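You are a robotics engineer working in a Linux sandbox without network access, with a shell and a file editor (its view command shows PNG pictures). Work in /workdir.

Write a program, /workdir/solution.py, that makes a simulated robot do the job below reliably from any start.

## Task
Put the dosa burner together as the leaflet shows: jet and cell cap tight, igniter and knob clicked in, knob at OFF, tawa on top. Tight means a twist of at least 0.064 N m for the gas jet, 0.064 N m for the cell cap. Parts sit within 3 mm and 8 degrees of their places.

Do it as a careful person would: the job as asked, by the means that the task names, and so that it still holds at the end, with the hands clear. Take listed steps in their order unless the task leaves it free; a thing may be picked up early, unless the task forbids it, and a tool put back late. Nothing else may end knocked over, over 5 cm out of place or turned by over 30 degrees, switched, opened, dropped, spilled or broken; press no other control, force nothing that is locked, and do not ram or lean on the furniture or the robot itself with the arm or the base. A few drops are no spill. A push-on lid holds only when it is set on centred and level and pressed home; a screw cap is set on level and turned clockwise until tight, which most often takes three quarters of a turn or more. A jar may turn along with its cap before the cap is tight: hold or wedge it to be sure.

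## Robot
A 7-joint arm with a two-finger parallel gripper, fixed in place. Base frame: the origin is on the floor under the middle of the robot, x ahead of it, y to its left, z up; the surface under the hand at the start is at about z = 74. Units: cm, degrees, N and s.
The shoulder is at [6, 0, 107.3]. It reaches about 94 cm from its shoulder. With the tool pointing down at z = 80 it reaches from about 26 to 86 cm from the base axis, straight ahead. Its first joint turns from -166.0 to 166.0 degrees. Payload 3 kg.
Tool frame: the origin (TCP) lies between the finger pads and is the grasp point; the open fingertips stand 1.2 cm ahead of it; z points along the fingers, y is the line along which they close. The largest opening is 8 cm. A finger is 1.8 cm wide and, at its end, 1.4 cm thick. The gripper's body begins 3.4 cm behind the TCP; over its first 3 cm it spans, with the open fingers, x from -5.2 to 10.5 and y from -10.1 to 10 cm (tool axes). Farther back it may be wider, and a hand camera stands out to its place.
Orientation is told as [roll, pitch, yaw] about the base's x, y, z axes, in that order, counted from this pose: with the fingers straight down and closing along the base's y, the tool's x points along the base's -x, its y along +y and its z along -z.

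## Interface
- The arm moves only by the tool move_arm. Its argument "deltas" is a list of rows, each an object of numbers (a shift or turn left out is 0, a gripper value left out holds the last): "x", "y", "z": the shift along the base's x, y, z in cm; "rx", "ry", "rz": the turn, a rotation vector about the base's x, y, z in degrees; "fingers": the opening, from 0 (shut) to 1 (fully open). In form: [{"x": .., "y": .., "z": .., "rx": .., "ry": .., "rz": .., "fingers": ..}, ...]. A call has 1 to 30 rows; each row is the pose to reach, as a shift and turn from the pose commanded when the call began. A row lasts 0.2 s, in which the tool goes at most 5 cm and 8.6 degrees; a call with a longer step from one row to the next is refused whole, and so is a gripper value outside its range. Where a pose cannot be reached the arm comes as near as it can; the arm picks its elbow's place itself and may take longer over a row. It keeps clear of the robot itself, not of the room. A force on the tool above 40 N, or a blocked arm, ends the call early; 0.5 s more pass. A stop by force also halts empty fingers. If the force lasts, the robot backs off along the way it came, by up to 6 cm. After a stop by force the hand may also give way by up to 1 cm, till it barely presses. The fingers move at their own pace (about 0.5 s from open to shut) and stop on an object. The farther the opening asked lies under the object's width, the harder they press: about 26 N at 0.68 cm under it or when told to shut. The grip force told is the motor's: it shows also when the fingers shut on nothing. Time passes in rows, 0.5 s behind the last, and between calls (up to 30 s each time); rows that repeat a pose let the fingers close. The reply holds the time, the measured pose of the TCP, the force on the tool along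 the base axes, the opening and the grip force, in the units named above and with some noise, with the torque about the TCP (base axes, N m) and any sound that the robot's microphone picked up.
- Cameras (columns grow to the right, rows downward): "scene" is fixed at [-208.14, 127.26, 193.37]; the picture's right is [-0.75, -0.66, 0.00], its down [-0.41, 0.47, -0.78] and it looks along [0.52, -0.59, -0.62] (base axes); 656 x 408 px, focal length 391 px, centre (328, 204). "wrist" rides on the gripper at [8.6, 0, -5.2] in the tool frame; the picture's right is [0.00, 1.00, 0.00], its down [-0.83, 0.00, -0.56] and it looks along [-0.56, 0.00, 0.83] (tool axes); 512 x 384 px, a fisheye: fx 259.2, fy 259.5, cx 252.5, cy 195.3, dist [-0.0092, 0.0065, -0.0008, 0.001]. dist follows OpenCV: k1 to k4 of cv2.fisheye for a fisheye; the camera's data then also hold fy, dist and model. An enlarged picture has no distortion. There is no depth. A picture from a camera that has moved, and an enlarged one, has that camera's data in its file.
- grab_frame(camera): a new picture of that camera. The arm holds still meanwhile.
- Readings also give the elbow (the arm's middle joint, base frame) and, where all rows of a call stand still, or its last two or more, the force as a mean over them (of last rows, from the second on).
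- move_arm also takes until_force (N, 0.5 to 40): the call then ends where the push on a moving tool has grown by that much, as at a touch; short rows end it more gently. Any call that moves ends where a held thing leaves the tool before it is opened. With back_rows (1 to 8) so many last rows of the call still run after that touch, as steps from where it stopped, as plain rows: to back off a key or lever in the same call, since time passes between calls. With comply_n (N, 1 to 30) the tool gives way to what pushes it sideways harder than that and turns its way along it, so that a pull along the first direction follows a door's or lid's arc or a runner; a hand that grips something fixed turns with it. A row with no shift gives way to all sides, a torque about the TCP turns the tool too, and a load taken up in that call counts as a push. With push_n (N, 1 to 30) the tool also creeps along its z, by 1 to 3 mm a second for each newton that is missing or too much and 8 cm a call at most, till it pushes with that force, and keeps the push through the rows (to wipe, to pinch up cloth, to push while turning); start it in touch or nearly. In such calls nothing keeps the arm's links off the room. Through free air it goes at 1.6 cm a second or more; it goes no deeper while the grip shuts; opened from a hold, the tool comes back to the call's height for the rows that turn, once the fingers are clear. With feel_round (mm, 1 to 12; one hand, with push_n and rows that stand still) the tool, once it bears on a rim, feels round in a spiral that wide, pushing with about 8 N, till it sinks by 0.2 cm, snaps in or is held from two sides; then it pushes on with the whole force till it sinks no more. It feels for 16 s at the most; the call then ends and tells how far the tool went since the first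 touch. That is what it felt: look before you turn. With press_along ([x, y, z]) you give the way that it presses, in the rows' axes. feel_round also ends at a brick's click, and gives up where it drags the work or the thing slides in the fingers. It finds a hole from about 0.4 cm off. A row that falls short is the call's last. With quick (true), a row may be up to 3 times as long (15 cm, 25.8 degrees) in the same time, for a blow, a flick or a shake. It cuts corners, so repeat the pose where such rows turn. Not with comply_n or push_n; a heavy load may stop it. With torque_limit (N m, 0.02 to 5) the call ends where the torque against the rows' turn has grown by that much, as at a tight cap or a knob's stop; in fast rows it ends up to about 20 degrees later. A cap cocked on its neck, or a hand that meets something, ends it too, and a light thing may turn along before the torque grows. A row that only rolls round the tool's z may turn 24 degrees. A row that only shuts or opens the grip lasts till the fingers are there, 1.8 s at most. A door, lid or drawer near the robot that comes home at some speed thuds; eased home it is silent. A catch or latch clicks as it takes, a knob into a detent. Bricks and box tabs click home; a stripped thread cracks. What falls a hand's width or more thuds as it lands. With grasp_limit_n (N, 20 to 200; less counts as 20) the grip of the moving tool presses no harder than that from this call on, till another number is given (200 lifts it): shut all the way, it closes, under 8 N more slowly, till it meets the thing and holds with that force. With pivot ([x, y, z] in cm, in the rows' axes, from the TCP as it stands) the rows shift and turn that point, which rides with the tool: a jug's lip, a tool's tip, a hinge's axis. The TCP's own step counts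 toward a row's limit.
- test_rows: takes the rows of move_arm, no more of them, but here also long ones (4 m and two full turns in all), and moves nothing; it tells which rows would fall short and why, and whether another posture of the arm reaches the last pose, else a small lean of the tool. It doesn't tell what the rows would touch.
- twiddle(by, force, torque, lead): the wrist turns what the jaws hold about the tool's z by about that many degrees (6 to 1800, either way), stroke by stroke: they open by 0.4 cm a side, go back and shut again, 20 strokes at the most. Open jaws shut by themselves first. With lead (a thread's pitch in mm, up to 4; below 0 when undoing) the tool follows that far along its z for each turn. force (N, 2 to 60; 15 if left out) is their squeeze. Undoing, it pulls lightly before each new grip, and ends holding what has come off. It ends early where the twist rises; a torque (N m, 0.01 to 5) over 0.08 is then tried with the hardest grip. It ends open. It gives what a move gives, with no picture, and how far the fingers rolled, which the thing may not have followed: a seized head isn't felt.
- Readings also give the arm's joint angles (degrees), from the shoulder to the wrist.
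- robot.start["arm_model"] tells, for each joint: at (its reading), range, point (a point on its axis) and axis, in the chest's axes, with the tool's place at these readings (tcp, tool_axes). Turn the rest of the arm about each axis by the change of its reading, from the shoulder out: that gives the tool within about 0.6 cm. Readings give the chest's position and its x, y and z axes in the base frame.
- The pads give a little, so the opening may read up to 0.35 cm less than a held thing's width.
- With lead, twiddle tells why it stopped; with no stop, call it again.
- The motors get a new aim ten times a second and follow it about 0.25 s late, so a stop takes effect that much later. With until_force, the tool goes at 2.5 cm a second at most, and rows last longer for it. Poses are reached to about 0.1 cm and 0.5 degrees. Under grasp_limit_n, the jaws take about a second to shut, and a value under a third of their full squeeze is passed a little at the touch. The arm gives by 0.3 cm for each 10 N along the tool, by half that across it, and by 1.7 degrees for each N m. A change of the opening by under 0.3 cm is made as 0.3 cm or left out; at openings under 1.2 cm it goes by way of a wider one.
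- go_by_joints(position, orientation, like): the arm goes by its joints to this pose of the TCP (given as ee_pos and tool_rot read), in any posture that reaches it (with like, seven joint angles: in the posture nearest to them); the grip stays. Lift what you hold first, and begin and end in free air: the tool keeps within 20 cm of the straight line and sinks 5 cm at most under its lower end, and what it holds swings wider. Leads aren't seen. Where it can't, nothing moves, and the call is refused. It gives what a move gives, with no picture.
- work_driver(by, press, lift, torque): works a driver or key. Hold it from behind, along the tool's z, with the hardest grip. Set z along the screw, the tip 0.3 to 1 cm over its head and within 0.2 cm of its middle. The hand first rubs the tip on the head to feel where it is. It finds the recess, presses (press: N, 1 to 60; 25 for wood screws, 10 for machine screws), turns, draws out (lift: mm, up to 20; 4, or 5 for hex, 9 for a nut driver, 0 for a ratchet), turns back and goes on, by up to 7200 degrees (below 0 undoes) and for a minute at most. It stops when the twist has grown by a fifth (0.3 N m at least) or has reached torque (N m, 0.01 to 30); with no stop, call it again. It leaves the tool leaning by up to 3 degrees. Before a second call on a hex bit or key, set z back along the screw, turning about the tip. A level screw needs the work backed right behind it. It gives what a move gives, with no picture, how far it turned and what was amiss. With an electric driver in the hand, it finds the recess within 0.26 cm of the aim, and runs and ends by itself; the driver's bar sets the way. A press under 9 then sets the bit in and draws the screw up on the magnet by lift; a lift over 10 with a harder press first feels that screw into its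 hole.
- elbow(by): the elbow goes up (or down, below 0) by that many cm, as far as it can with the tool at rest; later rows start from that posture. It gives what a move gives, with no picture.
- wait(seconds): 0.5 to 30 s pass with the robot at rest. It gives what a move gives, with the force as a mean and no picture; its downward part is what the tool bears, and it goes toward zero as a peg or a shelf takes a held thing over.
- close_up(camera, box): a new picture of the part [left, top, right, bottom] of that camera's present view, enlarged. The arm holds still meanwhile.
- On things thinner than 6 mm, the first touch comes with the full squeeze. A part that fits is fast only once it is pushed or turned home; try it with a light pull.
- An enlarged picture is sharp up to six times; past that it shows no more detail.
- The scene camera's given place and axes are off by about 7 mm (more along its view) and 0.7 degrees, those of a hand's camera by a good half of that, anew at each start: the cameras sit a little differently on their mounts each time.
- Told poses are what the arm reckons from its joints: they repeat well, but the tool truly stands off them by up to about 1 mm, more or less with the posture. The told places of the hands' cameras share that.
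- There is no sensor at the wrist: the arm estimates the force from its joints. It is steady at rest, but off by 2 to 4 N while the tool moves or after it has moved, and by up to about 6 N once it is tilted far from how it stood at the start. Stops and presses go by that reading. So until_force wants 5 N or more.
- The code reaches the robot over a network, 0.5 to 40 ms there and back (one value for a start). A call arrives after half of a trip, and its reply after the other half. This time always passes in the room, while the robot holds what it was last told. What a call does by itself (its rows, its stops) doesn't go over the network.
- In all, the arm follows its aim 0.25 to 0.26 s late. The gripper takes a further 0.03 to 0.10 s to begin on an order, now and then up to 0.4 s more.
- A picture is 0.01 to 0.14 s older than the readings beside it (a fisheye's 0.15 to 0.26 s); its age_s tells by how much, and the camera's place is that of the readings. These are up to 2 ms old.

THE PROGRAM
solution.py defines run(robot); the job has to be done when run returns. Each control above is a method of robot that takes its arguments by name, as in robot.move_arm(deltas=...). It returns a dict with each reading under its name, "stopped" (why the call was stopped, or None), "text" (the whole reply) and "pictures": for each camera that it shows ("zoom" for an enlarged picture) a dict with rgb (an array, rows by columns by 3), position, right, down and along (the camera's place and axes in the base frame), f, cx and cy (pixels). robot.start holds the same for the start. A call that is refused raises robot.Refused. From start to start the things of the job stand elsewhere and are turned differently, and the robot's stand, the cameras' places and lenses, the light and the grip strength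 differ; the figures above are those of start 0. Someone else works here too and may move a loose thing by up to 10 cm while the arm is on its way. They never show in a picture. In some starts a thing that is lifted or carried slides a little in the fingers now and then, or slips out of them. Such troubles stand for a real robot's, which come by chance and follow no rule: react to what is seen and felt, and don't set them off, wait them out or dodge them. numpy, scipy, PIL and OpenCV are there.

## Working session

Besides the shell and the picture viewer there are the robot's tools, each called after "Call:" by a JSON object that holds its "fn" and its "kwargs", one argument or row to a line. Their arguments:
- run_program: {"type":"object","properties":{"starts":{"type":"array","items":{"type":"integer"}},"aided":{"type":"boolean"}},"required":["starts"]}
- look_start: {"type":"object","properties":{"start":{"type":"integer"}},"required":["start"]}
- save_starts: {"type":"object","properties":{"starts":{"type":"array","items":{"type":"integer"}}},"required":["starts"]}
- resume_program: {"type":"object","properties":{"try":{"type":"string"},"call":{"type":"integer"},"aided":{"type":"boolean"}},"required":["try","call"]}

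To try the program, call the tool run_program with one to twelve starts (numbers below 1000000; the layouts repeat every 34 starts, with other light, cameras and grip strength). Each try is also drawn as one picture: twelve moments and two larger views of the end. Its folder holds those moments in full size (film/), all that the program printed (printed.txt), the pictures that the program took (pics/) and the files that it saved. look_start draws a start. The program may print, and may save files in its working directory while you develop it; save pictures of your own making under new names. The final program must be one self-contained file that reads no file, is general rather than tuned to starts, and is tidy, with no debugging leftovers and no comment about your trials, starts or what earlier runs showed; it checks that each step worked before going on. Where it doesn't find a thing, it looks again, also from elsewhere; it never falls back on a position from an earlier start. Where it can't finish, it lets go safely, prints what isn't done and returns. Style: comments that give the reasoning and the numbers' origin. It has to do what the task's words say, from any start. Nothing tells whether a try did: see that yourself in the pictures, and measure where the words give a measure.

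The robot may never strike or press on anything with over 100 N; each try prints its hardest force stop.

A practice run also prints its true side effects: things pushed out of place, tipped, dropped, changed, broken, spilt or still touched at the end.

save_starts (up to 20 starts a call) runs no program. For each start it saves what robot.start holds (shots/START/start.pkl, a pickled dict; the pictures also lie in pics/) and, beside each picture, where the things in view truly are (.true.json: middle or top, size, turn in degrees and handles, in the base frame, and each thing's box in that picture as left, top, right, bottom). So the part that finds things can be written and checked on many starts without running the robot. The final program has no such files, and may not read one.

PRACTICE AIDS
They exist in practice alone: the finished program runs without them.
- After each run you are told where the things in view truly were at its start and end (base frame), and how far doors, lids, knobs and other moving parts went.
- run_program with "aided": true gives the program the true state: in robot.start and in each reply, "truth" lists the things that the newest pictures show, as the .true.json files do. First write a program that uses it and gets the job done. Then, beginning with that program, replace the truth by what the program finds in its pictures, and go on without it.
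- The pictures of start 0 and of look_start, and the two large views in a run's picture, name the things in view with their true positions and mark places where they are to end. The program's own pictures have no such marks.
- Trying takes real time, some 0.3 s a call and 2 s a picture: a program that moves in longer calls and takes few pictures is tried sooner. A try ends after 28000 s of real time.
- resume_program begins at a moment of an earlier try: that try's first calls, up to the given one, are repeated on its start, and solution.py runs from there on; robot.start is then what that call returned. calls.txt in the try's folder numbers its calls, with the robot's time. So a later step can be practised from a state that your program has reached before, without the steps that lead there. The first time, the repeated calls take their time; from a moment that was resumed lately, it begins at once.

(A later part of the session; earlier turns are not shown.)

```bash
cd /workdir && cat dev/src/60_job.py
```

```text
# ---------------------------------------------------------------- knowing where things are

# Places in the body's frame from which wide pictures cover the table twice over.
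LOOKOUTS = [(30, -5), (-30, -5), (0, -6), (15, -4), (-15, -4), (36, -16), (-36, -16), (24, 9), (-24, 9),
            (45, 5), (-45, 5), (0, -22), (0, 14)]


class Bench:
    """What is known of the table, and the looks that keep it up to date."""

    def __init__(self, arm):
        self.arm, self.ahead = arm, azimuth(arm.tool.p)
        self.body = None
        self.doubtful = True    # the body has to be measured before it is relied on
        self.boards = []        # (pose, half size)
        self.holders = {}       # name of the part: pose of its holder
        self.loose = {}         # name: pose where the part was last seen or let go
        self.lost = {}          # name: spot near which it must be
        self.fitted = {}        # name: pose in the body's frame

    # -- what stands in the way of the hand or of the camera

    def seat(self, name, yaw=None):
        pose = self.body @ level((*SEATS[name].xy, SEATS[name].home), SEATS[name].yaw)
        return pose if yaw is None else level(pose.p, yaw)

    def landmarks(self):
        return BODY + [Placed(solid, at) for name, at in self.fitted.items() for solid in SHAPES[name]]

    def neighbours(self, *but):
        return [(SHAPES[other], pose) for other, pose in self.loose.items() if other not in but] + \
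               [(HOLDERS[other], pose) for other, pose in self.holders.items()]

    def things(self, name, spot):
        """All but the named part that may hide something near the spot."""
        return [(shape, pose) for shape, pose in self.neighbours(name) if np.linalg.norm((pose.p - spot)[:2]) < 24] + \
               [(CASE + (self.landmarks() if self.over_sheet(spot, 8) else []), self.body)]

    def obstacles(self, spot=None, *but):
        """Points on all but the named parts. Round a spot on the sheet its rim is left out, as the
        fingertips are meant to come close to the sheet there."""
        rim = self.body(SHEET_RIM)
        points = np.concatenate([pose(skin_of(shape)) for shape, pose in self.neighbours(*but)] +
                                [self.body(skin_of(self.landmarks()))])
        if spot is None:
            return np.r_[points, rim]
        if spot[2] > SHEET_Z - 4 and self.over_sheet(spot):
            rim = rim[np.linalg.norm((rim - spot)[:, :2], axis=1) > 5]
        return near(np.r_[points, rim, self.body(BOUNDS)], spot, 24)

    def over_sheet(self, points, margin=0.0):
        return np.linalg.norm(off_sheet(self.body.inv()(points)), axis=-1) < CORNER + margin

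    def ground(self, points, margin=0.0):
        """The height of the board or the table under these points."""
        on_board = [within(points, pose, np.negative(half), half, margin) for pose, half in self.boards]
        return np.where(np.any(on_board, axis=0), BOARD_Z, TABLE_Z)

    def sunk(self, tool, width):
        """How much higher the hand has to be to stay 1 mm above sheet, boards and table."""
        corners = tool(hand_corners(width))
        floor = np.where(self.over_sheet(corners, 0.2), SHEET_Z, self.ground(corners, 0.25))
        return max(0.0, float(np.max(floor + 0.1 - corners[:, 2])))

    def on_the_brink(self, name, pose):
        """Whether a part lies on its side within 1.5 cm of its board's edge."""
        spot = ground_under(name, pose)
        return abs(pose.tilt - 90) < 15 and abs(spot[2] - BOARD_Z) < 0.5 and self.ground(spot, -1.5) < BOARD_Z

    def resting(self, name, pose):
        """The pose with what is known of resting things put in: a part that is nearly level is level,
        and it lies on the table, a board or the sheet if it is nearly there."""
        off = wrap(pose.tilt, 90)
        if abs(off) > 4:
            return pose
        pose = nudged(pose, np.r_[0, 0, 0, unit(np.cross(pose.R[:, 2], UP)) * off], middle_of(name))
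        low = ground_under(name, pose)[2]
        in_holder = name in LONG and pose.tilt < 45
        return next((pose.raised(z - low) for z in (TABLE_Z, BOARD_Z, SHEET_Z) if abs(z - low) < 0.25 and not in_holder), pose)

    # -- getting about

    def travel(self, goal, width=None, load=None):
        """Up, across and down, no higher than it takes."""
        arm, start = self.arm, self.arm.aim
        points = self.obstacles(None, load and load.name)
        held = skin(load.name, load.pose) if load else np.zeros((1, 3))
        line = goal.p[:2] - start.p[:2]
        share = np.clip((points[:, :2] - start.p[:2]) @ line / (line @ line + 1e-9), 0, 1)
        aside = np.linalg.norm(points[:, :2] - start.p[:2] - share[:, None] * line, axis=1)
        top = points[aside < 3 + max(11, np.linalg.norm(held, axis=1).max()), 2].max(initial=BOARD_Z + 1.2)
        outline = np.r_[held, hand_corners(FULL_WIDTH)]
        z = top + 1.5 - min((outline @ tool.R[2]).min() for tool in [start] + path(start, goal, 22))
        ways = [pose.raised(z - pose.p[2]) for pose in (start, goal) if pose.p[2] < z]
        if width and start.p[2] < z:
            arm.move(ways.pop(0))       # the fingers open only when they are clear
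        arm.move(*ways, goal, width=width, speed=15.0 if load else 22.0)
        arm.rest()

    def viewpoint(self, name, targets, distance):
        """A tool pose from which the camera sees the targets from about this far, with few of them hidden."""
        spot = (targets.min(0) + targets.max(0)) / 2
        points, things = self.obstacles(spot), self.things(name, spot)
        best = np.inf, None
        for more, pitch, twist in product((0, 4, 8, 14), (0, 15, 30, -15), (0, 45, -45, 90, -90, 135, 180)):
            tool = aimed_at(spot, azimuth(spot) + twist, pitch, distance + more)
            cost = 2 * posture_cost(tool) + more / 10
            if cost < best[0] and all(reachable(side) and clearance(side, FULL_WIDTH, points) > 1.2 for side in stereo(tool, 3)):
                cost += 4 * covered(tool(CAMERA.p), targets, things).mean()
                best = min(best, (cost, tool), key=lambda b: b[0])
        if best[1] is None:
            raise Trouble("the place is out of reach")
        return best[1]

    # -- the body

    def find_body(self):
        """Where it was last; else the hand looks round from high up, in a loop to both sides of its start."""
        arm = self.arm
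        arm.rise_to(100)
        if self.body and self.confirm_body(self.body):
            return
        confirm = self.confirm_body if self.body else self.calibrate
        for reach, aside in [*product([42], (0, 35, 70)), *product([56], (70, 35, 0, -35, -70)), (42, -70), (42, -35)]:
            heading = float(np.clip(self.ahead + aside, -150, 150))
            arm.head_for(tool_pose(SHOULDER + turn("z", heading) @ (reach, 0, 8), heading))
            arm.rest()
            for score, body in body_guesses(arm.picture(), self.landmarks())[:2]:
                if score > 0.35 and confirm(body):
                    return
        raise Trouble("the burner's body is not to be seen")

    def body_view(self, body, twist, pitch, distance, aside=0):
        """A close-up of boss, socket, tube and stem from one side, if the arm gets there."""
        tool = aimed_at(body((0, -6, 0)), body.yaw + 90 + twist, pitch, distance) @ Pose((0, aside, 0))
        if not reachable(tool):
            return []
        self.arm.move(tool)
        self.arm.rest()
        return [self.arm.close_up(body(MARKS), 2.5)]

    def confirm_body(self, body):
        """Fits the body closely. The round burner would fit at any turn, and the tawa may cover it,
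        so the fittings at the front decide."""
        views = self.body_view(body, 0, 0, 27)
        if not views:
            return False
        shape, others = self.landmarks(), [(SHAPES[name], self.loose[name]) for name in WIDE if name in self.loose]
        front = TUBE + STEM + [Placed(SHAPES[name][0], at) for name, at in self.fitted.items() if at.p[1] < 0]
        body = fitted_level(views, shape, body, 1.0, others)
        if support(views[0], shape, body, others)[0] < 0.25:
            body, least = fitted_level(views, front, body, 0.5, others), 0.4
        else:
            least = 0.2
        if support(views[0], front, body, others)[0] < least:
            return False
        for name, pose in self.loose.items():       # what lies on it has gone along
            if pose.p[2] > SHEET_Z - 4 and self.over_sheet(pose.p):
                self.loose[name] = body @ self.body.inv() @ pose
        self.body, self.doubtful = body, False
        return True

    def calibrate(self, body):
        """Views from several sides give the camera's true place on its mount, since its errors turn
        with the hand and the body's do not. Only sidesteps tell a twisted camera from a turned body.
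        True if the views agree."""
        views = self.body_view(body, 0, -25, 31) + self.body_view(body, 0, 20, 24)
        for twist, aside in product((-70, 0, 70, 140), (-8, 8)):
            views += self.body_view(body, twist, 0, 24, aside)
        if len(views) < 5:
            return False

        def sights(x):
            for view in views:
                view.remount(x[3:])
            return [(view, BODY, level(body.p + (x[0], x[1], 0), body.yaw + x[2]), ()) for view in views]

        # First each view finds the body by itself, then all edges are fitted together.
        spread = np.array([1, 1, 2, 0.5, 0.5, 0.5, 0.5, 0.5, 0.9])      # the mount's, from the robot's description
        seen = [view.project(body_in(view, body)(MARKS)) for view in views]
        x = least_squares(lambda x: np.r_[x / spread, np.ravel([view.project(pose(MARKS)) - uv for
                                                                (view, _, pose, _), uv in zip(sights(x), seen)]) / 2],
                          np.zeros(9), loss="soft_l1").x
        x = x + adjust(lambda step: sights(x + step), spread, np.repeat((0.6, 0.4, 0.3, 0.2, 0.1, 0.06), 2))
        if np.median([support(*sight)[0] for sight in sights(x)]) < 0.35:
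            return False
        self.body, self.doubtful = sights(x)[0][2], False
        self.arm.mount, self.arm.tint = x[3:], np.median([tint_of(view, self.body) for view in views], axis=0)
        return True

    def follow_body(self, views, others):
        """Follows the body's creep under twisting and pressing, from what close-ups show of it.
        It becomes doubtful if it should show there and does not."""
        shape = self.landmarks()
        if support(views[0], shape, self.body, others)[1] > 60:
            x = adjust(lambda x: [(view, shape, self.body.moved((*x, 0)), others) for view in views],
                       (0.15, 0.15), (0.4, 0.3, 0.2, 0.1, 0.07, 0.05, 0.03))
            if support(views[0], shape, self.body.moved((*x, 0)), others)[0] > 0.2:
                self.body = self.body.moved((*x, 0))
            else:
                self.doubtful = True

    # -- looking for loose parts

    def vacant(self, name, points, piled=False):
        """Which points the part can be at: on the table round the body, short of the leaflet, and not in
        the place of another part. The stand is an open frame, and what has fallen may lie on a flat part."""
        ok = within(points, self.body, (-54, -28), (54, LEAFLET_Y - 3.5))
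        for other, pose in self.loose.items():
            if other != name and "stand" not in (name, other) and not (piled and (name in WIDE or other in WIDE)):
                ok &= np.linalg.norm((points - pose(middle_of(other)))[..., :2], axis=-1) > radius_of(other) + 0.3
        return ok

    def spots(self, view, name, fallen=False):
        """(score, pose) of what looks like the part in a wide picture, best first."""
        grounds = (WOOD, CLOTH, IRON, ENAMEL) if fallen else (WOOD, CLOTH)
        found = []
        for contrast, spot in patches(view, name, BOARD_Z, grounds,
                                      lambda grid: self.vacant(name, grid, fallen) & ~self.over_sheet(grid, -1.5), 4):
            sight = spot - view.camera.p        # along which it lies lower, if it is beside the boards
            found.append((contrast, spot + sight * (self.ground(spot) - BOARD_Z) / sight[2]))
        if fallen:
            found += patches(view, name, SHEET_Z, (STEEL, ENAMEL), lambda grid: self.over_sheet(grid), 2)
        for up in (-3, 3, 6) if fallen and name in WIDE else ():        # leaning on the body, or on top of the burner
            found += patches(view, name, SHEET_Z + up, (WOOD, CLOTH, STEEL), lambda grid: self.over_sheet(grid, 8), 1)
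        ways = flat_ways(name) if fallen else plain_ways(name)
        fits = [(contrast, identify([view], name, spot, 1.2, ways, self.things(name, spot)))
                for contrast, spot in found]
        if fallen and name not in WIDE:
            fits += [(0.3, fit) for fit in self.on_burner(view, name)]
        return sorted(((fit.merit * np.sqrt(contrast), fit.pose) for contrast, fit in fits), key=lambda f: -f[0])

    def on_burner(self, view, name):
        """The best fit on or round the burner, if any. It goes by edges, as a dark part makes no patch on the pan."""
        spots = self.body(np.r_[[UP * skin_of(self.landmarks())[:, 2].max()], dots(5.2, 0.3, 8)])
        fits = [identify([view], name, spot, 2.5, flat_ways(name), self.things(name, spot))
                for spot in spots[view.shows(spots)]]
        fits = [fit for fit in fits if fit.weight > PROMISING and not self.shows_through(view, name, fit.pose)]
        return fits and [best_of(fits)]

    def overview(self, x, y, distance=36):
        """A wide picture of the table round a place in the body's frame; from 36 cm a whole board fits in."""
        spot = self.body((x, y, BOARD_Z - SHEET_Z))
        self.arm.untangle()
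        self.travel(self.viewpoint(None, spot + dots(2, 0.5), distance), FULL_WIDTH)
        return self.arm.picture()

    def survey(self):
        """Both boards. The surest finds take their places first, so that none passes for another part."""
        views = []
        for x, half in BOARDS:
            view = self.overview(x, -4)
            rough = rectangles(view, BOARD_Z, WOOD, half, self.body.yaw + np.arange(-16, 17, 2), 1)
            self.boards += [(fitted_level([view], [rectangle(*half)], pose, 1.0), half) for pose in rough]
            views.append(view)
        for least in (0.3, 0.075):
            found = [(score * (0.5 if name == "igniter" else 1), name, pose)      # any highlight is white
                     for name in SEATS if name not in self.loose
                     for view in views for score, pose in self.spots(view, name) if score > least]
            for _, name, pose in sorted(found, key=lambda f: -f[0]):
                if name not in self.loose and self.vacant(name, pose(middle_of(name))):
                    self.loose[name] = pose
        for name in SEATS:      # all of them now, as each is in the way of its neighbours
            if name not in self.loose:
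                self.search(name, self.body.p)

    def guesses(self, name, spot):
        """Poses that a part missed at this spot may have. Lost right over its seat, it has most likely
        fallen in. Then come wide pictures of the spot and of places all over the table, nearest first."""
        x, y, _ = self.body.inv()(spot)
        if name in self.lost and np.linalg.norm(np.subtract((x, y), SEATS[name].xy)) < 3:
            yield self.seat(name)
        offered = []
        for place in [(x, y, 26)] + sorted(LOOKOUTS, key=lambda p: np.hypot(p[0] - x, p[1] - y)):
            with suppress(Trouble):     # a place may be out of reach
                fresh = [pose for score, pose in self.spots(self.overview(*place), name, True)
                         if score > 0.05 and all(np.linalg.norm(pose.p - other.p) > 1.5 for other in offered)]
                offered += fresh[:2]
                yield from fresh[:2]

    def search(self, name, spot):
        """A close look at one guess after the other. Returns the close-ups of the part, or None."""
        for guess in self.guesses(name, spot):
            with suppress(Trouble):
                views = self.examine(name, guess, expected=False)
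                if views:
                    return views
            self.lose(name, spot)
        self.lose(name, spot)
        return None

    def locate(self, name):
        """The part's pose and two close-ups of it."""
        views = name in self.loose and self.examine(name, self.loose[name])
        views = views or self.search(name, self.lost.get(name, self.body.p))
        if not views:
            raise Missing("it is nowhere to be seen")
        return self.loose[name], views

    def lose(self, name, spot):
        self.loose.pop(name, None)
        self.lost[name] = spot

    # -- looking closely

    def examine(self, name, guess, expected=True, again=True):
        """Close-ups of a guess from two places, which together tell the height. Returns them if it is there."""
        arm, self.loose[name] = self.arm, guess
        distance = max(17, 8 + 2 * radius_of(name))
        points = skin(name, guess)
        views = []
        for tool in stereo(self.viewpoint(name, points[::len(points) // 24], distance), 3):
            self.travel(tool, FULL_WIDTH)
            views.append(arm.close_up(points, 1.8))
        wide = arm.picture()
        strength, count = support(wide, self.landmarks() + SHEET, self.body, self.neighbours())
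        seated = np.linalg.norm(guess(middle_of(name)) - self.seat(name)(middle_of(name))) < 1.2
        if seated:
            self.follow_body(views, [(SHAPES[name], guess)])
        if again and (self.doubtful or count > 80 and strength < 0.15):
            self.find_body()
            return self.examine(name, self.loose[name], expected, again=False)
        self.review(wide, name)
        fit = self.fit_near(name, views, guess, seated)
        # Little may show of a part that has just been put in its seat, so less proof will do there.
        if seated and expected:
            there = fit.merit > STILL_THERE
        else:
            there = fit.merit > FOUND and not self.shows_through(views[0], name, fit.pose) and \
                (expected or self.credible(name, fit))
        if not there:
            self.lose(name, guess.p)
            return None
        self.loose[name] = fit.pose
        self.note_holder(name, wide)
        return views

    def fit_near(self, name, views, guess, seated):
        """The guess itself, the ways of lying flat, and if none is convincing, the ways of leaning on something."""
        others, spot = self.things(name, guess.p), ground_under(name, guess)
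        guesses = [guess] + [self.seat(name, guess.yaw).raised(h) for h in (0, 0.3, 0.6, 0.9) if seated]
        fits = [judged(views, name, refined(views, name, pose, NEARLY, 0.3, others), others) for pose in guesses]
        fits.append(identify(views, name, spot, 1.2, flat_ways(name), others))
        enough = FOUND if seated else SURE
        if likeliest_of(fits).merit < enough:
            fits += [identify(views, name, spot + UP * up, 1.5, leaning_ways(name), others) for up in (0, 1.2)]
        found = ground_under(name, likeliest_of(fits).pose)
        if abs(found[2] - spot[2]) > 0.3:       # a search at the wrong height ends near the pose, not at it
            fits.append(identify(views, name, found, 0.8, flat_ways(name), others))
        fit = likeliest_of(fits)
        if name in PITCH_MM and abs(wrap(fit.pose.tilt, 180)) < UPRIGHT and not seated:
            return right_way_up(views, name, fit, others)
        promising = name in WIDE or radius_of(name) > 2 and fit.weight > PROMISING
        return climbed(views, name, fit, others) if promising and fit.merit < enough else fit

    def credible(self, name, fit):
        """A search offers chance many places and poses, most of all for a leaning igniter, which any highlight
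        resembles. The tawa and a cell in its tube show few edges, but nothing is like them."""
        leans = abs(wrap(fit.pose.tilt, 90)) > 3
        least = {"tawa": 0, "cell": PROMISING, "igniter": BEYOND_CHANCE + 0.9 * leans}.get(name, BEYOND_CHANCE)
        return fit.weight > least and self.vacant(name, fit.pose(middle_of(name)), piled=True)

    def shows_through(self, view, name, pose):
        """Whether the burner's edges that the part would hide are plainly there. Then it is the burner
        itself that looks like the part, as the pan's collar looks like the cup."""
        (whole, n), (rest, m) = (support(view, self.landmarks(), self.body, front)
                                 for front in ((), [(SHAPES[name], pose)]))
        return n - m > 12 and (whole * n - rest * m) / (n - m) > 0.45

    def review(self, view, but):
        """Checks the other parts that a wide picture shows, and follows those that have been moved."""
        for name in sorted(set(self.loose) - {but}, key=radius_of, reverse=True):
            pose = self.loose[name]
            others, middle = self.things(name, pose.p), pose(middle_of(name))[None]
            if np.linalg.norm((middle - view.camera.p)[0, :2]) > 22 or not view.shows(middle, 12)[0] \
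                    or covered(view.camera.p, middle, others)[0]:
                continue
            old = judged([view], name, refined([view], name, pose, (0.3, 0.3, 0.1, 0, 0, 3), 0.4, others), others).merit
            for score, new in self.spots(view, name)[:1] if old < FOUND else []:
                if score > 0.15 and np.linalg.norm(new.p - pose.p) < 14 and judged([view], name, new, others).merit > old + 0.1:
                    self.loose[name] = new

    def note_holder(self, name, view):
        """A long part stands in its holder or has fallen near it; the fingers must miss the holder."""
        pose = self.loose[name]
        if name in HOLDERS and name not in self.holders and abs(ground_under(name, pose)[2] - BOARD_Z) < 0.6:
            spot = Pose((*pose(middle_of(name))[:2], BOARD_Z))
            if pose.tilt > 45:
                spot = best_shift(view, HOLDERS[name], spot, 6.5, 0.1)[1]
                if support(view, HOLDERS[name], spot, [(SHAPES[name], pose)])[0] < 0.3:
                    return
            self.holders[name] = spot
```

```bash
cd /workdir && sed -n 1,290p dev/src/70_work.py
```

```text
# ---------------------------------------------------------------- choosing a grasp and where to go with it

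TURNING_SPOT = (0, -12.3, 0)    # on the sheet's front edge, where the camera can hang lower than the sheet
DETOUR = 2.0                    # the cost of laying a part there and taking it afresh
CLEARING = 2.5                  # the cost of moving another part out of the way first
HOPELESS = 16.0                 # from this cost on, any grasp will do that gets a part to the turning spot


class Load(NamedTuple):
    name: str
    pose: Pose          # in the tool frame
    width: float


def let_go_height(load):
    """The fingertips stay 0.2 above the cell's tube, so a hand that holds it low lets it go sooner."""
    tips = load.pose.inv()(hand_corners(load.width)[:8])[:, 2].min()
    return max(SEATS[load.name].let_go, 0.9 - tips) if load.name == "cell" else SEATS[load.name].let_go


def quarters(pose):
    """0 for a part that stands, 1 for one that lies, 2 for one on its head."""
    return int((pose.tilt + 40) // 90)


class Planner:
    """Goals are (cost, pose of the part)."""

    def __init__(self, bench):
        self.arm, self.bench = bench.arm, bench
        self.missed = []        # tool poses at which a grasp failed
        self.cleared = []       # the parts that were moved out of the way
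        self.turns = []         # (name, quarters before, quarters after) of what was laid on the turning spot

    def seatings(self, load):
        """Every pose in which the part is right. The hand is judged a little higher up, as the holds
        are made to bring the fingertips close to the seat."""
        seat, step = SEATS[load.name], PERIOD[load.name][0] if load.name in PERIOD else 7.5
        return [(0, self.bench.body @ level((*seat.xy, let_go_height(load) + 0.6), seat.yaw + yaw))
                for yaw in np.arange(0, 360, step)]

    def layings(self, load, now):
        """Poses on the turning spot for a part that is taken at the pose now. The hand leans 45 degrees
        either way, so each visit can turn the part a quarter further towards standing. Failing all
        that, it is laid there as it was."""
        name, spot = load.name, self.bench.body(TURNING_SPOT)
        goals = [(30, stood(name, level((0, 0, 0), yaw) @ now, spot)) for yaw in range(0, 360, 15)]
        rights_itself = np.degrees(np.arctan2(radius_of(name), middle_of(name)[2])) - 8
        there = np.linalg.norm(ground_under(name, now) - spot) < 2.5
        for twist, pitch in product(range(-96, 200, 8), range(-45, 46, 15)):
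            pose = tool_pose(spot, azimuth(spot) + twist, pitch) @ load.pose
            rest = 0 if pose.tilt < rights_itself else 90 if abs(pose.tilt - 90) < 12 else 180 if pose.tilt > 168 else None
            # The wrist manages the next lean best along a line 16 degrees to the left of the arm's.
            askew = abs(wrap(foot_bearing(pose) - azimuth(spot) - 16, 360 if name in LONG else 180)) if rest == 90 else 0
            if rest is not None and rest < now.tilt + 45 and askew < 10:
                no_gain = (there and abs(rest - now.tilt) < 20) + self.turns.count((name, quarters(now), quarters(pose)))
                unsteady = name in LONG and rest == 0
                goals.append((DETOUR + rest / 30 + abs(pose.tilt - rest) / 20 + askew / 40 + 2 * no_gain + 8 * unsteady,
                              stood(name, pose, spot)))
        return goals

    def parkings(self, name, now, blocked=None):
        """The roomiest places on the boards for a part as it rests, if possible a hand's half
        length from the part that it blocks. They keep 5 cm from the edges."""
        flat = now if quarters(now) else level(now.p, now.yaw)
        spots = np.array([board((x, y, 0)) for board, half in self.bench.boards
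                          for x in np.arange(5 - half[0], half[0] - 5, 1.5)
                          for y in np.arange(5 - half[1], half[1] - 5, 1.5)])
        outline = (skin(name, flat) - ground_under(name, flat))[::9, :2]
        things = cKDTree(self.bench.obstacles(None, name)[:, :2])
        space = np.minimum(things.query(spots[:, None, :2] + outline)[0].min(1),
                           things.query(spots[:, :2])[0] - radius_of(name))
        ease = np.minimum(space, 10)
        if blocked is not None:
            ease = np.minimum(ease, np.linalg.norm(spots[:, None, :2] + outline - blocked[:2], axis=-1).min(1) - 8)
        costs = np.linalg.norm(spots - now.p, axis=1) / 40 - ease / 3
        return [(costs[i], stood(name, level((0, 0, 0), yaw) @ flat, spots[i]))
                for i in [i for i in np.argsort(costs) if space[i] > 0.8][:6]
                for yaw in range(0, 360, 360 if name == "tawa" else 15)]

    def on_spot(self, name):
        """Another part that takes up the turning spot, or None."""
        return next((other for other, pose in self.bench.loose.items()
                     if other != name and len(near(skin(other, pose), self.bench.body(TURNING_SPOT), 3.5))), None)

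    def hand_cost(self, tool, width, points):
        """A hand that would touch the ground may stay higher; the pads bear well up to 0.2 and barely at 0.4."""
        sunk = self.bench.sunk(tool, width)
        if sunk > 0.42:
            return np.inf
        return 2 * sunk + 16 * max(0, sunk - 0.2) + room_cost(room_for(tool.raised(sunk), width, points))

    def best_goal(self, load, goals):
        """The cost and the pose of the goal that suits the hand best."""
        options = [(cost + posture_cost(pose @ load.pose.inv()), pose) for cost, pose in goals]
        best, points = (np.inf, None), {}
        for cost, pose in sorted(options, key=lambda option: option[0]):
            if cost < best[0]:
                tool, place = pose @ load.pose.inv(), tuple(np.round(pose.p / 4))
                if place not in points:
                    points[place] = self.bench.obstacles(pose.p, load.name)
                cost += self.hand_cost(tool, load.width + 0.9, points[place])
                if cost < best[0] and self.arm.manages(tool):
                    best = cost, pose
        return best

    def best_grasp(self, name, pose, way_on, without=None, choice=grasps):
        """The cost, the grasp that costs least here and on its way on together, and whether that way
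        leads to the seat. way_on(load, seats) gives the last two for a kind of grasp."""
        points = self.bench.obstacles(pose.p, name, without)
        options = [(grasp.cost + posture_cost(grasp.tool(pose)), grasp) for grasp in choice(name, pose)]
        best, onward = (np.inf, None, None), {}
        for cost, grasp in sorted(options, key=lambda option: option[0]):
            if cost + onward.get(grasp.kind, (0,))[0] >= best[0]:
                continue
            tool = grasp.tool(pose)
            cost += self.hand_cost(tool, grasp.opening, points)
            cost += 1.5 * sum(np.linalg.norm(tool.p - other.p) < 1 and np.linalg.norm(to_rotvec(tool.R @ other.R.T)) < 20
                              for other in self.missed if not without)
            if cost < best[0] and grasp.kind not in onward:
                onward[grasp.kind] = way_on(Load(name, grasp.held, grasp.width), grasp.seats)
            if cost < best[0] and cost + onward[grasp.kind][0] < best[0] and self.arm.manages(tool):
                best = cost + onward[grasp.kind][0], grasp, onward[grasp.kind][1]
        return best

    def plan(self, name, pose, due):
        """The grasp, whether it leads to the seat, and another part that is better moved first, or None."""
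        def way_on(load, seats):
            straight = self.best_goal(load, self.seatings(load))[0] if seats and due else np.inf
            if straight < DETOUR or name in WIDE:
                return straight, True
            detour = self.best_goal(load, self.layings(load, pose))[0]
            return min(straight, detour), straight < detour

        cost, grasp, to_seat = self.best_grasp(name, pose, way_on)
        if cost > HOPELESS and name not in WIDE:
            rough = self.best_grasp(name, pose, lambda *_: (0, False), choice=rough_grasps)[1]
            cost, grasp, to_seat = (HOPELESS, rough, False) if rough else (cost, grasp, to_seat)
        blocker = self.on_spot(name) if grasp and not to_seat else None
        for other, at in self.bench.loose.items() if cost > CLEARING else ():
            if other != name and len(near(skin(other, at), pose.p, 14)):
                cleared = self.best_grasp(name, pose, way_on, other)[0] + CLEARING * (1 + self.cleared.count(other))
                if cleared < cost:
                    cost, blocker = cleared, other
        if not grasp and not blocker:
            raise Trouble("the hand cannot get at it")
        return grasp, to_seat, blocker


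# ---------------------------------------------------------------- putting it together

TOUCH = 6.0     # N; the force reading is off by up to 4 N on the move
TIGHT = 0.1     # N m; half as much again as the 0.064 asked, and still within the jaws' friction
# A screwed part has 0.5 mm of play, and feeling round with it would drag the body. It is set down
# lightly at the middle and then at six places round it, till it sinks to where its thread starts.
PECKS = np.r_[[0 * UP], dots(0.09, 0, 6)]
PRESSES = (15, 23, 30)      # N; push fits take 5 to 25, so no harder than it takes
# How far a part may be off its seat: sideways and too high (cm), tilted and turned (degrees). The task
# allows 0.3 and 8; a third of that is kept for the error of seeing unless corrections bring no gain.
CAREFUL, ASKED = (0.2, 0.22, 5, 5), (0.3, 0.3, 8, 8)


class Job:
    def __init__(self, robot):
        self.arm = Arm(robot)
        self.bench = Bench(self.arm)
        self.planner = Planner(self.bench)
        self.load = None
        self.goes = Counter()   # at each open step
        self.failed = False     # the last step went wrong
        self.shaken = False     # a heavy part has had a mishap since the loose fits were looked at
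        self.fast = set()       # screwed parts that are tight and clicked ones that have clicked
        self.clicks = 0         # the count of snaps when the present part was taken
        self.doubted = 0 * UP   # where a part last failed to show from above
        self.hollow = ["cup", "ring"]       # those that have not been looked under

    # -- taking and letting go

    def pick(self, name, pose, views, grasp):
        arm, bench = self.arm, self.bench
        tool = grasp.tool(pose)
        self.planner.missed.append(tool)        # till it has worked
        # A second look from just above shows that it is still there. The tawa is too big to show from so near.
        above = 6.0 if name == "tawa" else 2.0 + skin(name, pose)[:, 2].max() - tool((0, 0, TIP))[2]
        bench.travel(tool.moved(above * way_out(tool)), grasp.opening)
        view, others = arm.close_up(skin(name, pose), 1.2), bench.things(name, pose.p)
        pose = refined([*views, view], name, pose, (0.2, 0.2, 0.2, 1, 1, 2), 0.3, others)
        # What has been found at the same place again is there, however badly it shows from above.
        if judged([view], name, pose, others).merit < STILL_THERE and np.linalg.norm(pose.p - self.doubted) > 0.3:
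            self.doubted = pose.p
            raise Trouble("it is no longer where it was")
        pose = bench.loose[name] = bench.resting(name, pose)
        tool = grasp.tool(pose)
        goal = tool.raised(min(0.4, bench.sunk(tool, grasp.opening)))
        arm.move(goal.moved((above - 1) * way_out(goal)), speed=5)
        if arm.lower(above - 1, TOUCH, 2.5, way_out(goal)):
            if arm.tool.p[2] > goal.p[2] + 0.3:
                raise Trouble("a finger met something on its way down")
            arm.move(arm.aim.raised(0.15), speed=2)
        arm.settle()
        # Shutting centres the part between the fingers; along the pads it stays as it is.
        held = grasp.held.moved(arm.tool.inv()(tool.p) * (1, 0, 1))
        if name == "tawa":      # on average it comes to rest 0.07 farther from the hand than it was taken
            held = held @ Pose((-0.07, 0, 0))
        arm.grip(0)
        arm.wait()
        # Only a grasp that leads into the seat has to be exact; the others are followed by a fresh look.
        if abs(arm.width - grasp.width) > (0.3 if grasp.seats else 0.2 + 0.2 * grasp.width):
            shut = arm.width
            arm.grip(max(grasp.opening, shut + 0.6))
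            raise Trouble(f"the fingers shut to {shut:.1f} cm, not {grasp.width:.1f}")
        self.planner.missed.pop()
        self.load, self.clicks = Load(name, held, arm.width), arm.clicks
        self.fast.discard(name)
        # What lies against the body's wall comes away from it as it rises.
        low = skin(name, pose)[skin(name, pose)[:, 2] < SHEET_Z - 1]
        walled = name != "cell" or pose.tilt > 45
        wall = min(bench.body(SHEET_RIM), key=lambda point: np.linalg.norm(point - pose.p))
        away = unit((pose(middle_of(name)) - wall) * (1, 1, 0)) if walled and bench.over_sheet(low, 0.8).any() else 0 * UP
        self.lift(2 * UP + 1.5 * away)

    def lift(self, shift):
        """Takes the load up a little and weighs it. A part that has caught in its seat brings along
        the body, which bears on the hand with 12 N; of the parts only the tawa weighs over 2 N."""
        arm, start, name = self.arm, self.arm.aim, self.load.name
        seated = self.faults(name, arm.tool @ self.load.pose)[0] < 1.5
        arm.move(start.moved(shift), speed=4)
        arm.wait()
        if seated and name != "tawa" and arm.burden > 6:
            arm.move(start, speed=2)
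            self.release()
            self.fast |= {name} & set(CLICKED)
            self.bench.doubtful = True
            raise Trouble("it has caught in its seat")

    def release(self):
        """Opens just enough to be free, and rises till the fingers are above the part."""
        arm, load = self.arm, self.load
        pose = self.bench.loose[load.name] = arm.tool @ load.pose
        self.load = None
        arm.grip(load.width + 0.9)
        arm.rest()
        arm.move(arm.aim.raised(max(2, 2.5 + skin(load.name, pose)[:, 2].max() - arm.aim.p[2])), speed=6)

    def set_down(self, pose):
        """Lays what is held on a surface and lets go."""
        self.bench.travel((pose @ self.load.pose.inv()).raised(2), load=self.load)
        self.arm.lower(2.5, TOUCH, 1.5)
        self.release()

    def put_aside(self):
        """To the turning spot, more upright if that can be; a wide part goes back to a board."""
        load, planner = self.load, self.planner
        before = self.bench.loose[load.name]
        if load.name in WIDE or planner.on_spot(load.name):
            return self.set_down(planner.best_goal(load, planner.parkings(load.name, before))[1] or before)
        pose = planner.best_goal(load, planner.layings(load, before))[1] or before
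        self.set_down(pose)
        planner.turns.append((load.name, quarters(before), quarters(pose)))

    def clear_away(self, name, blocked):
        """Moves a part that is in the hand's way to the spot blocked."""
        bench, planner = self.bench, self.planner
        planner.cleared.append(name)
        pose, views = bench.locate(name)
        pose = bench.resting(name, pose)
        goals = planner.parkings(name, pose, blocked)
        grasp = planner.best_grasp(name, pose, lambda load, _: (planner.best_goal(load, goals)[0] + 4, False))[1]
        if not grasp:
            raise Trouble(f"the {name} is in the way and cannot be moved")
        self.pick(name, pose, views, grasp)
        self.set_down(planner.best_goal(self.load, goals)[1] or pose)

    def uncover(self, name):
        """A part that is nowhere to be seen may have got under the flange or into the bore of a hollow
        one. The nearer of these is moved, and the next search begins at its place."""
        bench = self.bench
        self.goes[name] += 5        # three whole searches are enough
        hollow = [other for other in self.hollow if other in bench.loose]
        if not hollow:
            raise Trouble("it is nowhere to be seen")
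        other = min(hollow, key=lambda other: np.linalg.norm(bench.loose[other].p - bench.lost[name]))
        self.hollow.remove(other)
        bench.lost[name] = bench.loose[other].p
        self.clear_away(other, bench.lost[name])

    def recover(self):
        """After a step has failed: gets clear, and frees the hand or finds what has left it."""
```

```bash
cd /workdir && sed -n 291,540p dev/src/70_work.py
```

```text
        arm, bench, load = self.arm, self.bench, self.load
        arm.wait()
        arm.aim = arm.tool
        self.shaken |= bool(load) and load.name in WIDE
        if load and arm.width < load.width - 0.35:
            bench.lose(load.name, (arm.tool @ load.pose).p)
            self.load = None
        arm.rise_to(min(arm.aim.p[2] + 4, 100))
        if not self.load or load.name not in WIDE:      # a wide part is not swung about
            arm.untangle()
            if bench.doubtful:
                bench.find_body()
        if self.load:
            self.put_aside()
        elif load:
            bench.search(load.name, bench.lost[load.name])

    # -- seating

    def sight_in(self):
        """One close-up of the held part over its seat. Both are measured in the same picture,
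        so what is left of the camera's error drops out."""
        arm, bench, load = self.arm, self.bench, self.load
        name, seat = load.name, SEATS[load.name]
        view = arm.close_up(np.r_[skin(name, arm.tool @ load.pose), bench.body([(*seat.xy, max(0, seat.home))])], 1.2)
        held = in_hand(view, name, load.pose)
        if held is None:
            raise Trouble("it does not show in the fingers as it should")
        self.load = load._replace(pose=held)
        bench.follow_body([view], [(SHAPES[name], arm.tool @ held)])
        if bench.doubtful:
            raise Trouble("the body is not where it was")

    def insert(self):
        """Brings the held part down into its seat."""
        arm, bench, name = self.arm, self.bench, self.load.name
        seat = SEATS[name]
        goal = self.planner.best_goal(self.load, self.planner.seatings(self.load))[1]
        if goal is None:
            raise Trouble("the hand cannot bring it to its seat like this")
        yaw = (bench.body.inv() @ goal).yaw

        def tool_at(height):
            return bench.body @ level((*seat.xy, height), yaw) @ self.load.pose.inv()

        def foot():
            return (arm.tool @ self.load.pose).p[2] - SHEET_Z

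        bench.travel(tool_at(seat.entry + 1.2), load=self.load)
        for _ in range(3):
            if name != "tawa":      # its handle blinds the camera
                self.sight_in()
            # A part is screwed on about the tool's own axis, and between strokes the jaws must find it again.
            held = self.load.pose
            if name in PITCH_MM and (held.tilt < 176.5 or abs(held.p[0]) > 0.15 or held.p[2] > TIP + HOLDS[name][0] + 0.35):
                raise Trouble("it sits too askew in the fingers to be screwed on")
            depth = let_go_height(self.load)
            deep_enough = depth + 0.1 if name in PITCH_MM else max(depth + 0.4, seat.entry - 0.3)
            for aside in PECKS if name in PITCH_MM else PECKS[:1]:
                arm.move(tool_at(seat.entry + 0.5) @ Pose(aside), speed=3)
                arm.settle()
                touched = arm.lower(seat.entry + 0.5 - depth + (0 if name in LONG else 0.5), TOUCH)
                if touched and foot() > (seat.entry + depth) / 2 and name not in (*PITCH_MM, "stand", "tawa"):
                    arm.follow([arm.aim] * 5, push_n=9, feel_round=2, press_along=[0, 0, -1])
                    arm.wait()
                if foot() < deep_enough or name == "tawa":
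                    return
                self.lift(UP * (seat.entry + 0.6 - foot()))
            self.lift(UP * 0.6)
        raise Trouble("it does not go in")

    def reach_round(self, name, pose, yaw):
        """Brings the open fingers round a part that stands on its thread or stem."""
        tips, width = HOLDS[name]
        tool = tool_pose(self.bench.seat(name).p * (1, 1, 0) + UP * (pose.p[2] + tips + TIP), yaw)
        self.bench.travel(tool.raised(3), width + 1.2)
        if self.arm.lower(3, TOUCH, 2):
            raise Trouble("a finger met something on its way down")

    def tighten(self, name):
        """With the fingers round a screwed part: clockwise till the twist rises. That takes about three
        turns, so a rise that comes sooner has to come twice."""
        arm, turned = self.arm, 0
        self.load, self.bench.loose[name] = None, self.bench.seat(name)
        if name in self.fast:       # tight yet not down: it is cocked and has to start again
            self.fast.remove(name)
            arm.call("twiddle", by=-720, force=30, lead=-PITCH_MM[name])
        for _ in range(8):          # whole turns keep the wrist off its stop
            reply = arm.call("twiddle", by=360, force=15, torque=TIGHT, lead=PITCH_MM[name])
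            turned += reply["fingers rolled"]
            if reply["stopped"] and (turned > 900 or reply["fingers rolled"] < 45):
                break
        arm.move(arm.aim.raised(6), speed=6, width=HOLDS[name][1] + 1.4)
        if "twist" not in (reply["stopped"] or ""):
            raise Trouble("it does not get tight")
        self.fast.add(name)

    def press(self, name, pose):
        """Presses a part home with the fingertips. The igniter's electrode passes between them."""
        arm, (height, opening) = self.arm, CLICKED[name]
        tool = tool_pose(pose(UP * height) + UP * TIP, self.bench.body.yaw + 90)
        self.bench.travel(tool.raised(2), opening)
        arm.move(tool.raised(0.9), speed=4)
        arm.settle()
        if not arm.lower(1.5, TOUCH):
            raise Trouble("the fingers found nothing to press")
        before = arm.clicks
        for force in PRESSES:
            if arm.clicks == before:
                arm.follow([arm.aim] * 6, push_n=force)
        arm.move(arm.aim.raised(4), speed=5)
        arm.rest()
        if arm.clicks == self.clicks:
            raise Trouble("it does not click")
        self.fast.add(name)

    def turn_off(self, pose):
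        """Turns the knob on its stem till its mark is at OFF."""
        arm, bench = self.arm, self.bench
        self.reach_round("knob", pose, pose.yaw + 90)
        arm.grip(0)
        arm.follow(path(arm.aim, tool_pose(arm.aim.p, bench.body.yaw + 90), 4), torque_limit=0.3)
        arm.grip(HOLDS["knob"][1] + 1.2)
        arm.move(arm.aim.raised(4), speed=6)
        bench.loose["knob"] = bench.seat("knob")

    # -- the steps

    def faults(self, name, pose):
        """How far a part is off its seat: sideways and too high (cm), tilted and turned (degrees)."""
        seat, at = SEATS[name], self.bench.body.inv() @ pose
        turned = abs(wrap(at.yaw - seat.yaw, PERIOD[name][0])) if name in PERIOD else 0
        return np.array([np.linalg.norm(at(middle_of(name))[:2] - seat.xy), at.p[2] - seat.home, at.tilt, turned])

    def advance(self, name):
        """Looks at the part and takes it one step further. True once it is seen to be right."""
        bench = self.bench
        try:
            pose, views = bench.locate(name)
        except Missing:
            return self.uncover(name)
        if 0.3 < self.faults(name, pose)[0] < 1.2 and pose.tilt < 5:     # or has the body slid, and the part with it?
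            bench.find_body()
            bench.loose[name] = pose
        off, tolerance = self.faults(name, pose), CAREFUL if self.goes[name] <= 5 else ASKED
        # All but stand and tawa nest with under 1 mm of play once they are down. What seems more is
        # the body's creep, which cannot be followed where a part hides its own seat.
        creep = np.array([0 if name in ("stand", "tawa") else 0.4, 0, 0, 0])
        if np.all(off - creep < tolerance) and (name in self.fast or name not in (*PITCH_MM, *CLICKED)):
            bench.fitted[name] = level((*SEATS[name].xy, SEATS[name].home), wrap(pose.yaw - bench.body.yaw))
            del bench.loose[name], self.goes[name]
            return True
        # What is fast is never pulled at: the body would come along.
        fast = name in self.fast and off[0] < 1 and off[2] < 20
        if name == "knob" and fast and off[3] > tolerance[3]:
            self.turn_off(pose)
        elif name in CLICKED and (fast or np.all(off < (0.35, 0.5, 10, 8))):
            self.press(name, pose)
        elif name in PITCH_MM and (fast or np.all(off < (0.25, 0.75, 6, 1))):
            self.reach_round(name, pose, bench.body.yaw + 90)
            self.tighten(name)
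        else:
            self.carry(name, pose, views)
        return False

    def carry(self, name, pose, views, due=True):
        """From where it is to its seat, or to the turning spot if it has to be taken afresh or is not due."""
        pose = self.bench.resting(name, pose)
        grasp, to_seat, blocker = self.planner.plan(name, pose, due)
        if blocker:
            return self.clear_away(blocker, pose.p)
        self.pick(name, pose, views, grasp)
        if not to_seat:
            return self.put_aside()
        self.insert()
        if name in PITCH_MM:
            return self.tighten(name)
        self.release()
        self.bench.loose[name] = self.bench.seat(name, self.bench.loose[name].yaw)

    def secure(self, name):
        """A part that lies on its board's brink rolls off at the first jolt, perhaps to where no finger
        reaches. It waits on the turning spot instead. True once it is safe."""
        pose, views = self.bench.locate(name)
        if not self.bench.on_the_brink(name, pose):
            return True
        self.carry(name, pose, views, due=False)
        return False

    def reopen(self):
        """A heavy part may have knocked what can be shifted or turned. Those steps count as open
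        again, so that they get another look, once the tawa is out of the way."""
        bench = self.bench
        if "tawa" in bench.loose and len(near(skin("tawa", bench.loose["tawa"]), bench.body.p, 9.5)):
            return self.clear_away("tawa", None)
        for name in {"top", "knob", "stand"} & set(bench.fitted):
            bench.loose[name] = bench.body @ bench.fitted.pop(name)
        self.shaken = False

    def open_steps(self):
        return [name for name in SEATS if name not in self.bench.fitted]

    def attempt(self, name, step):
        """One go at step(name), after tidying up what the last one has left. True if it is done."""
        self.goes[name] += 1
        try:
            if self.failed:
                self.recover()
            self.arm.untangle()
            if self.bench.doubtful:
                self.bench.find_body()
            self.failed = False
            return self.reopen() if self.shaken else step(name)
        except Trouble as trouble:
            print(f"{name}: {trouble}")
            self.failed = True
            self.goes[name] += 5 * isinstance(trouble, Missing)
            return False

    def assemble(self):
        """The leaflet's steps in their order. A part on its head takes five goes; sixteen leave room for mishaps."""
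        self.bench.find_body()
        self.bench.survey()
        while self.goes["igniter"] < 4:
            if self.attempt("igniter", self.secure):
                break
        self.goes.clear()
        while self.open_steps() and self.goes[self.open_steps()[0]] < 16:
            self.attempt(self.open_steps()[0], self.advance)

    def leave(self):
        """Whatever has happened, the hand ends empty and well above the table."""
        if self.load:       # back to where it was taken
            self.set_down(self.bench.loose[self.load.name])
        self.arm.rise_to(108)


def run(robot):
    job = Job(robot)
    for stage in (job.assemble, job.leave):
        try:
            stage()
        except Trouble as trouble:
            print(trouble)
    print(f"not done: {', '.join(job.open_steps())}" if job.open_steps() else "the burner is assembled")
```

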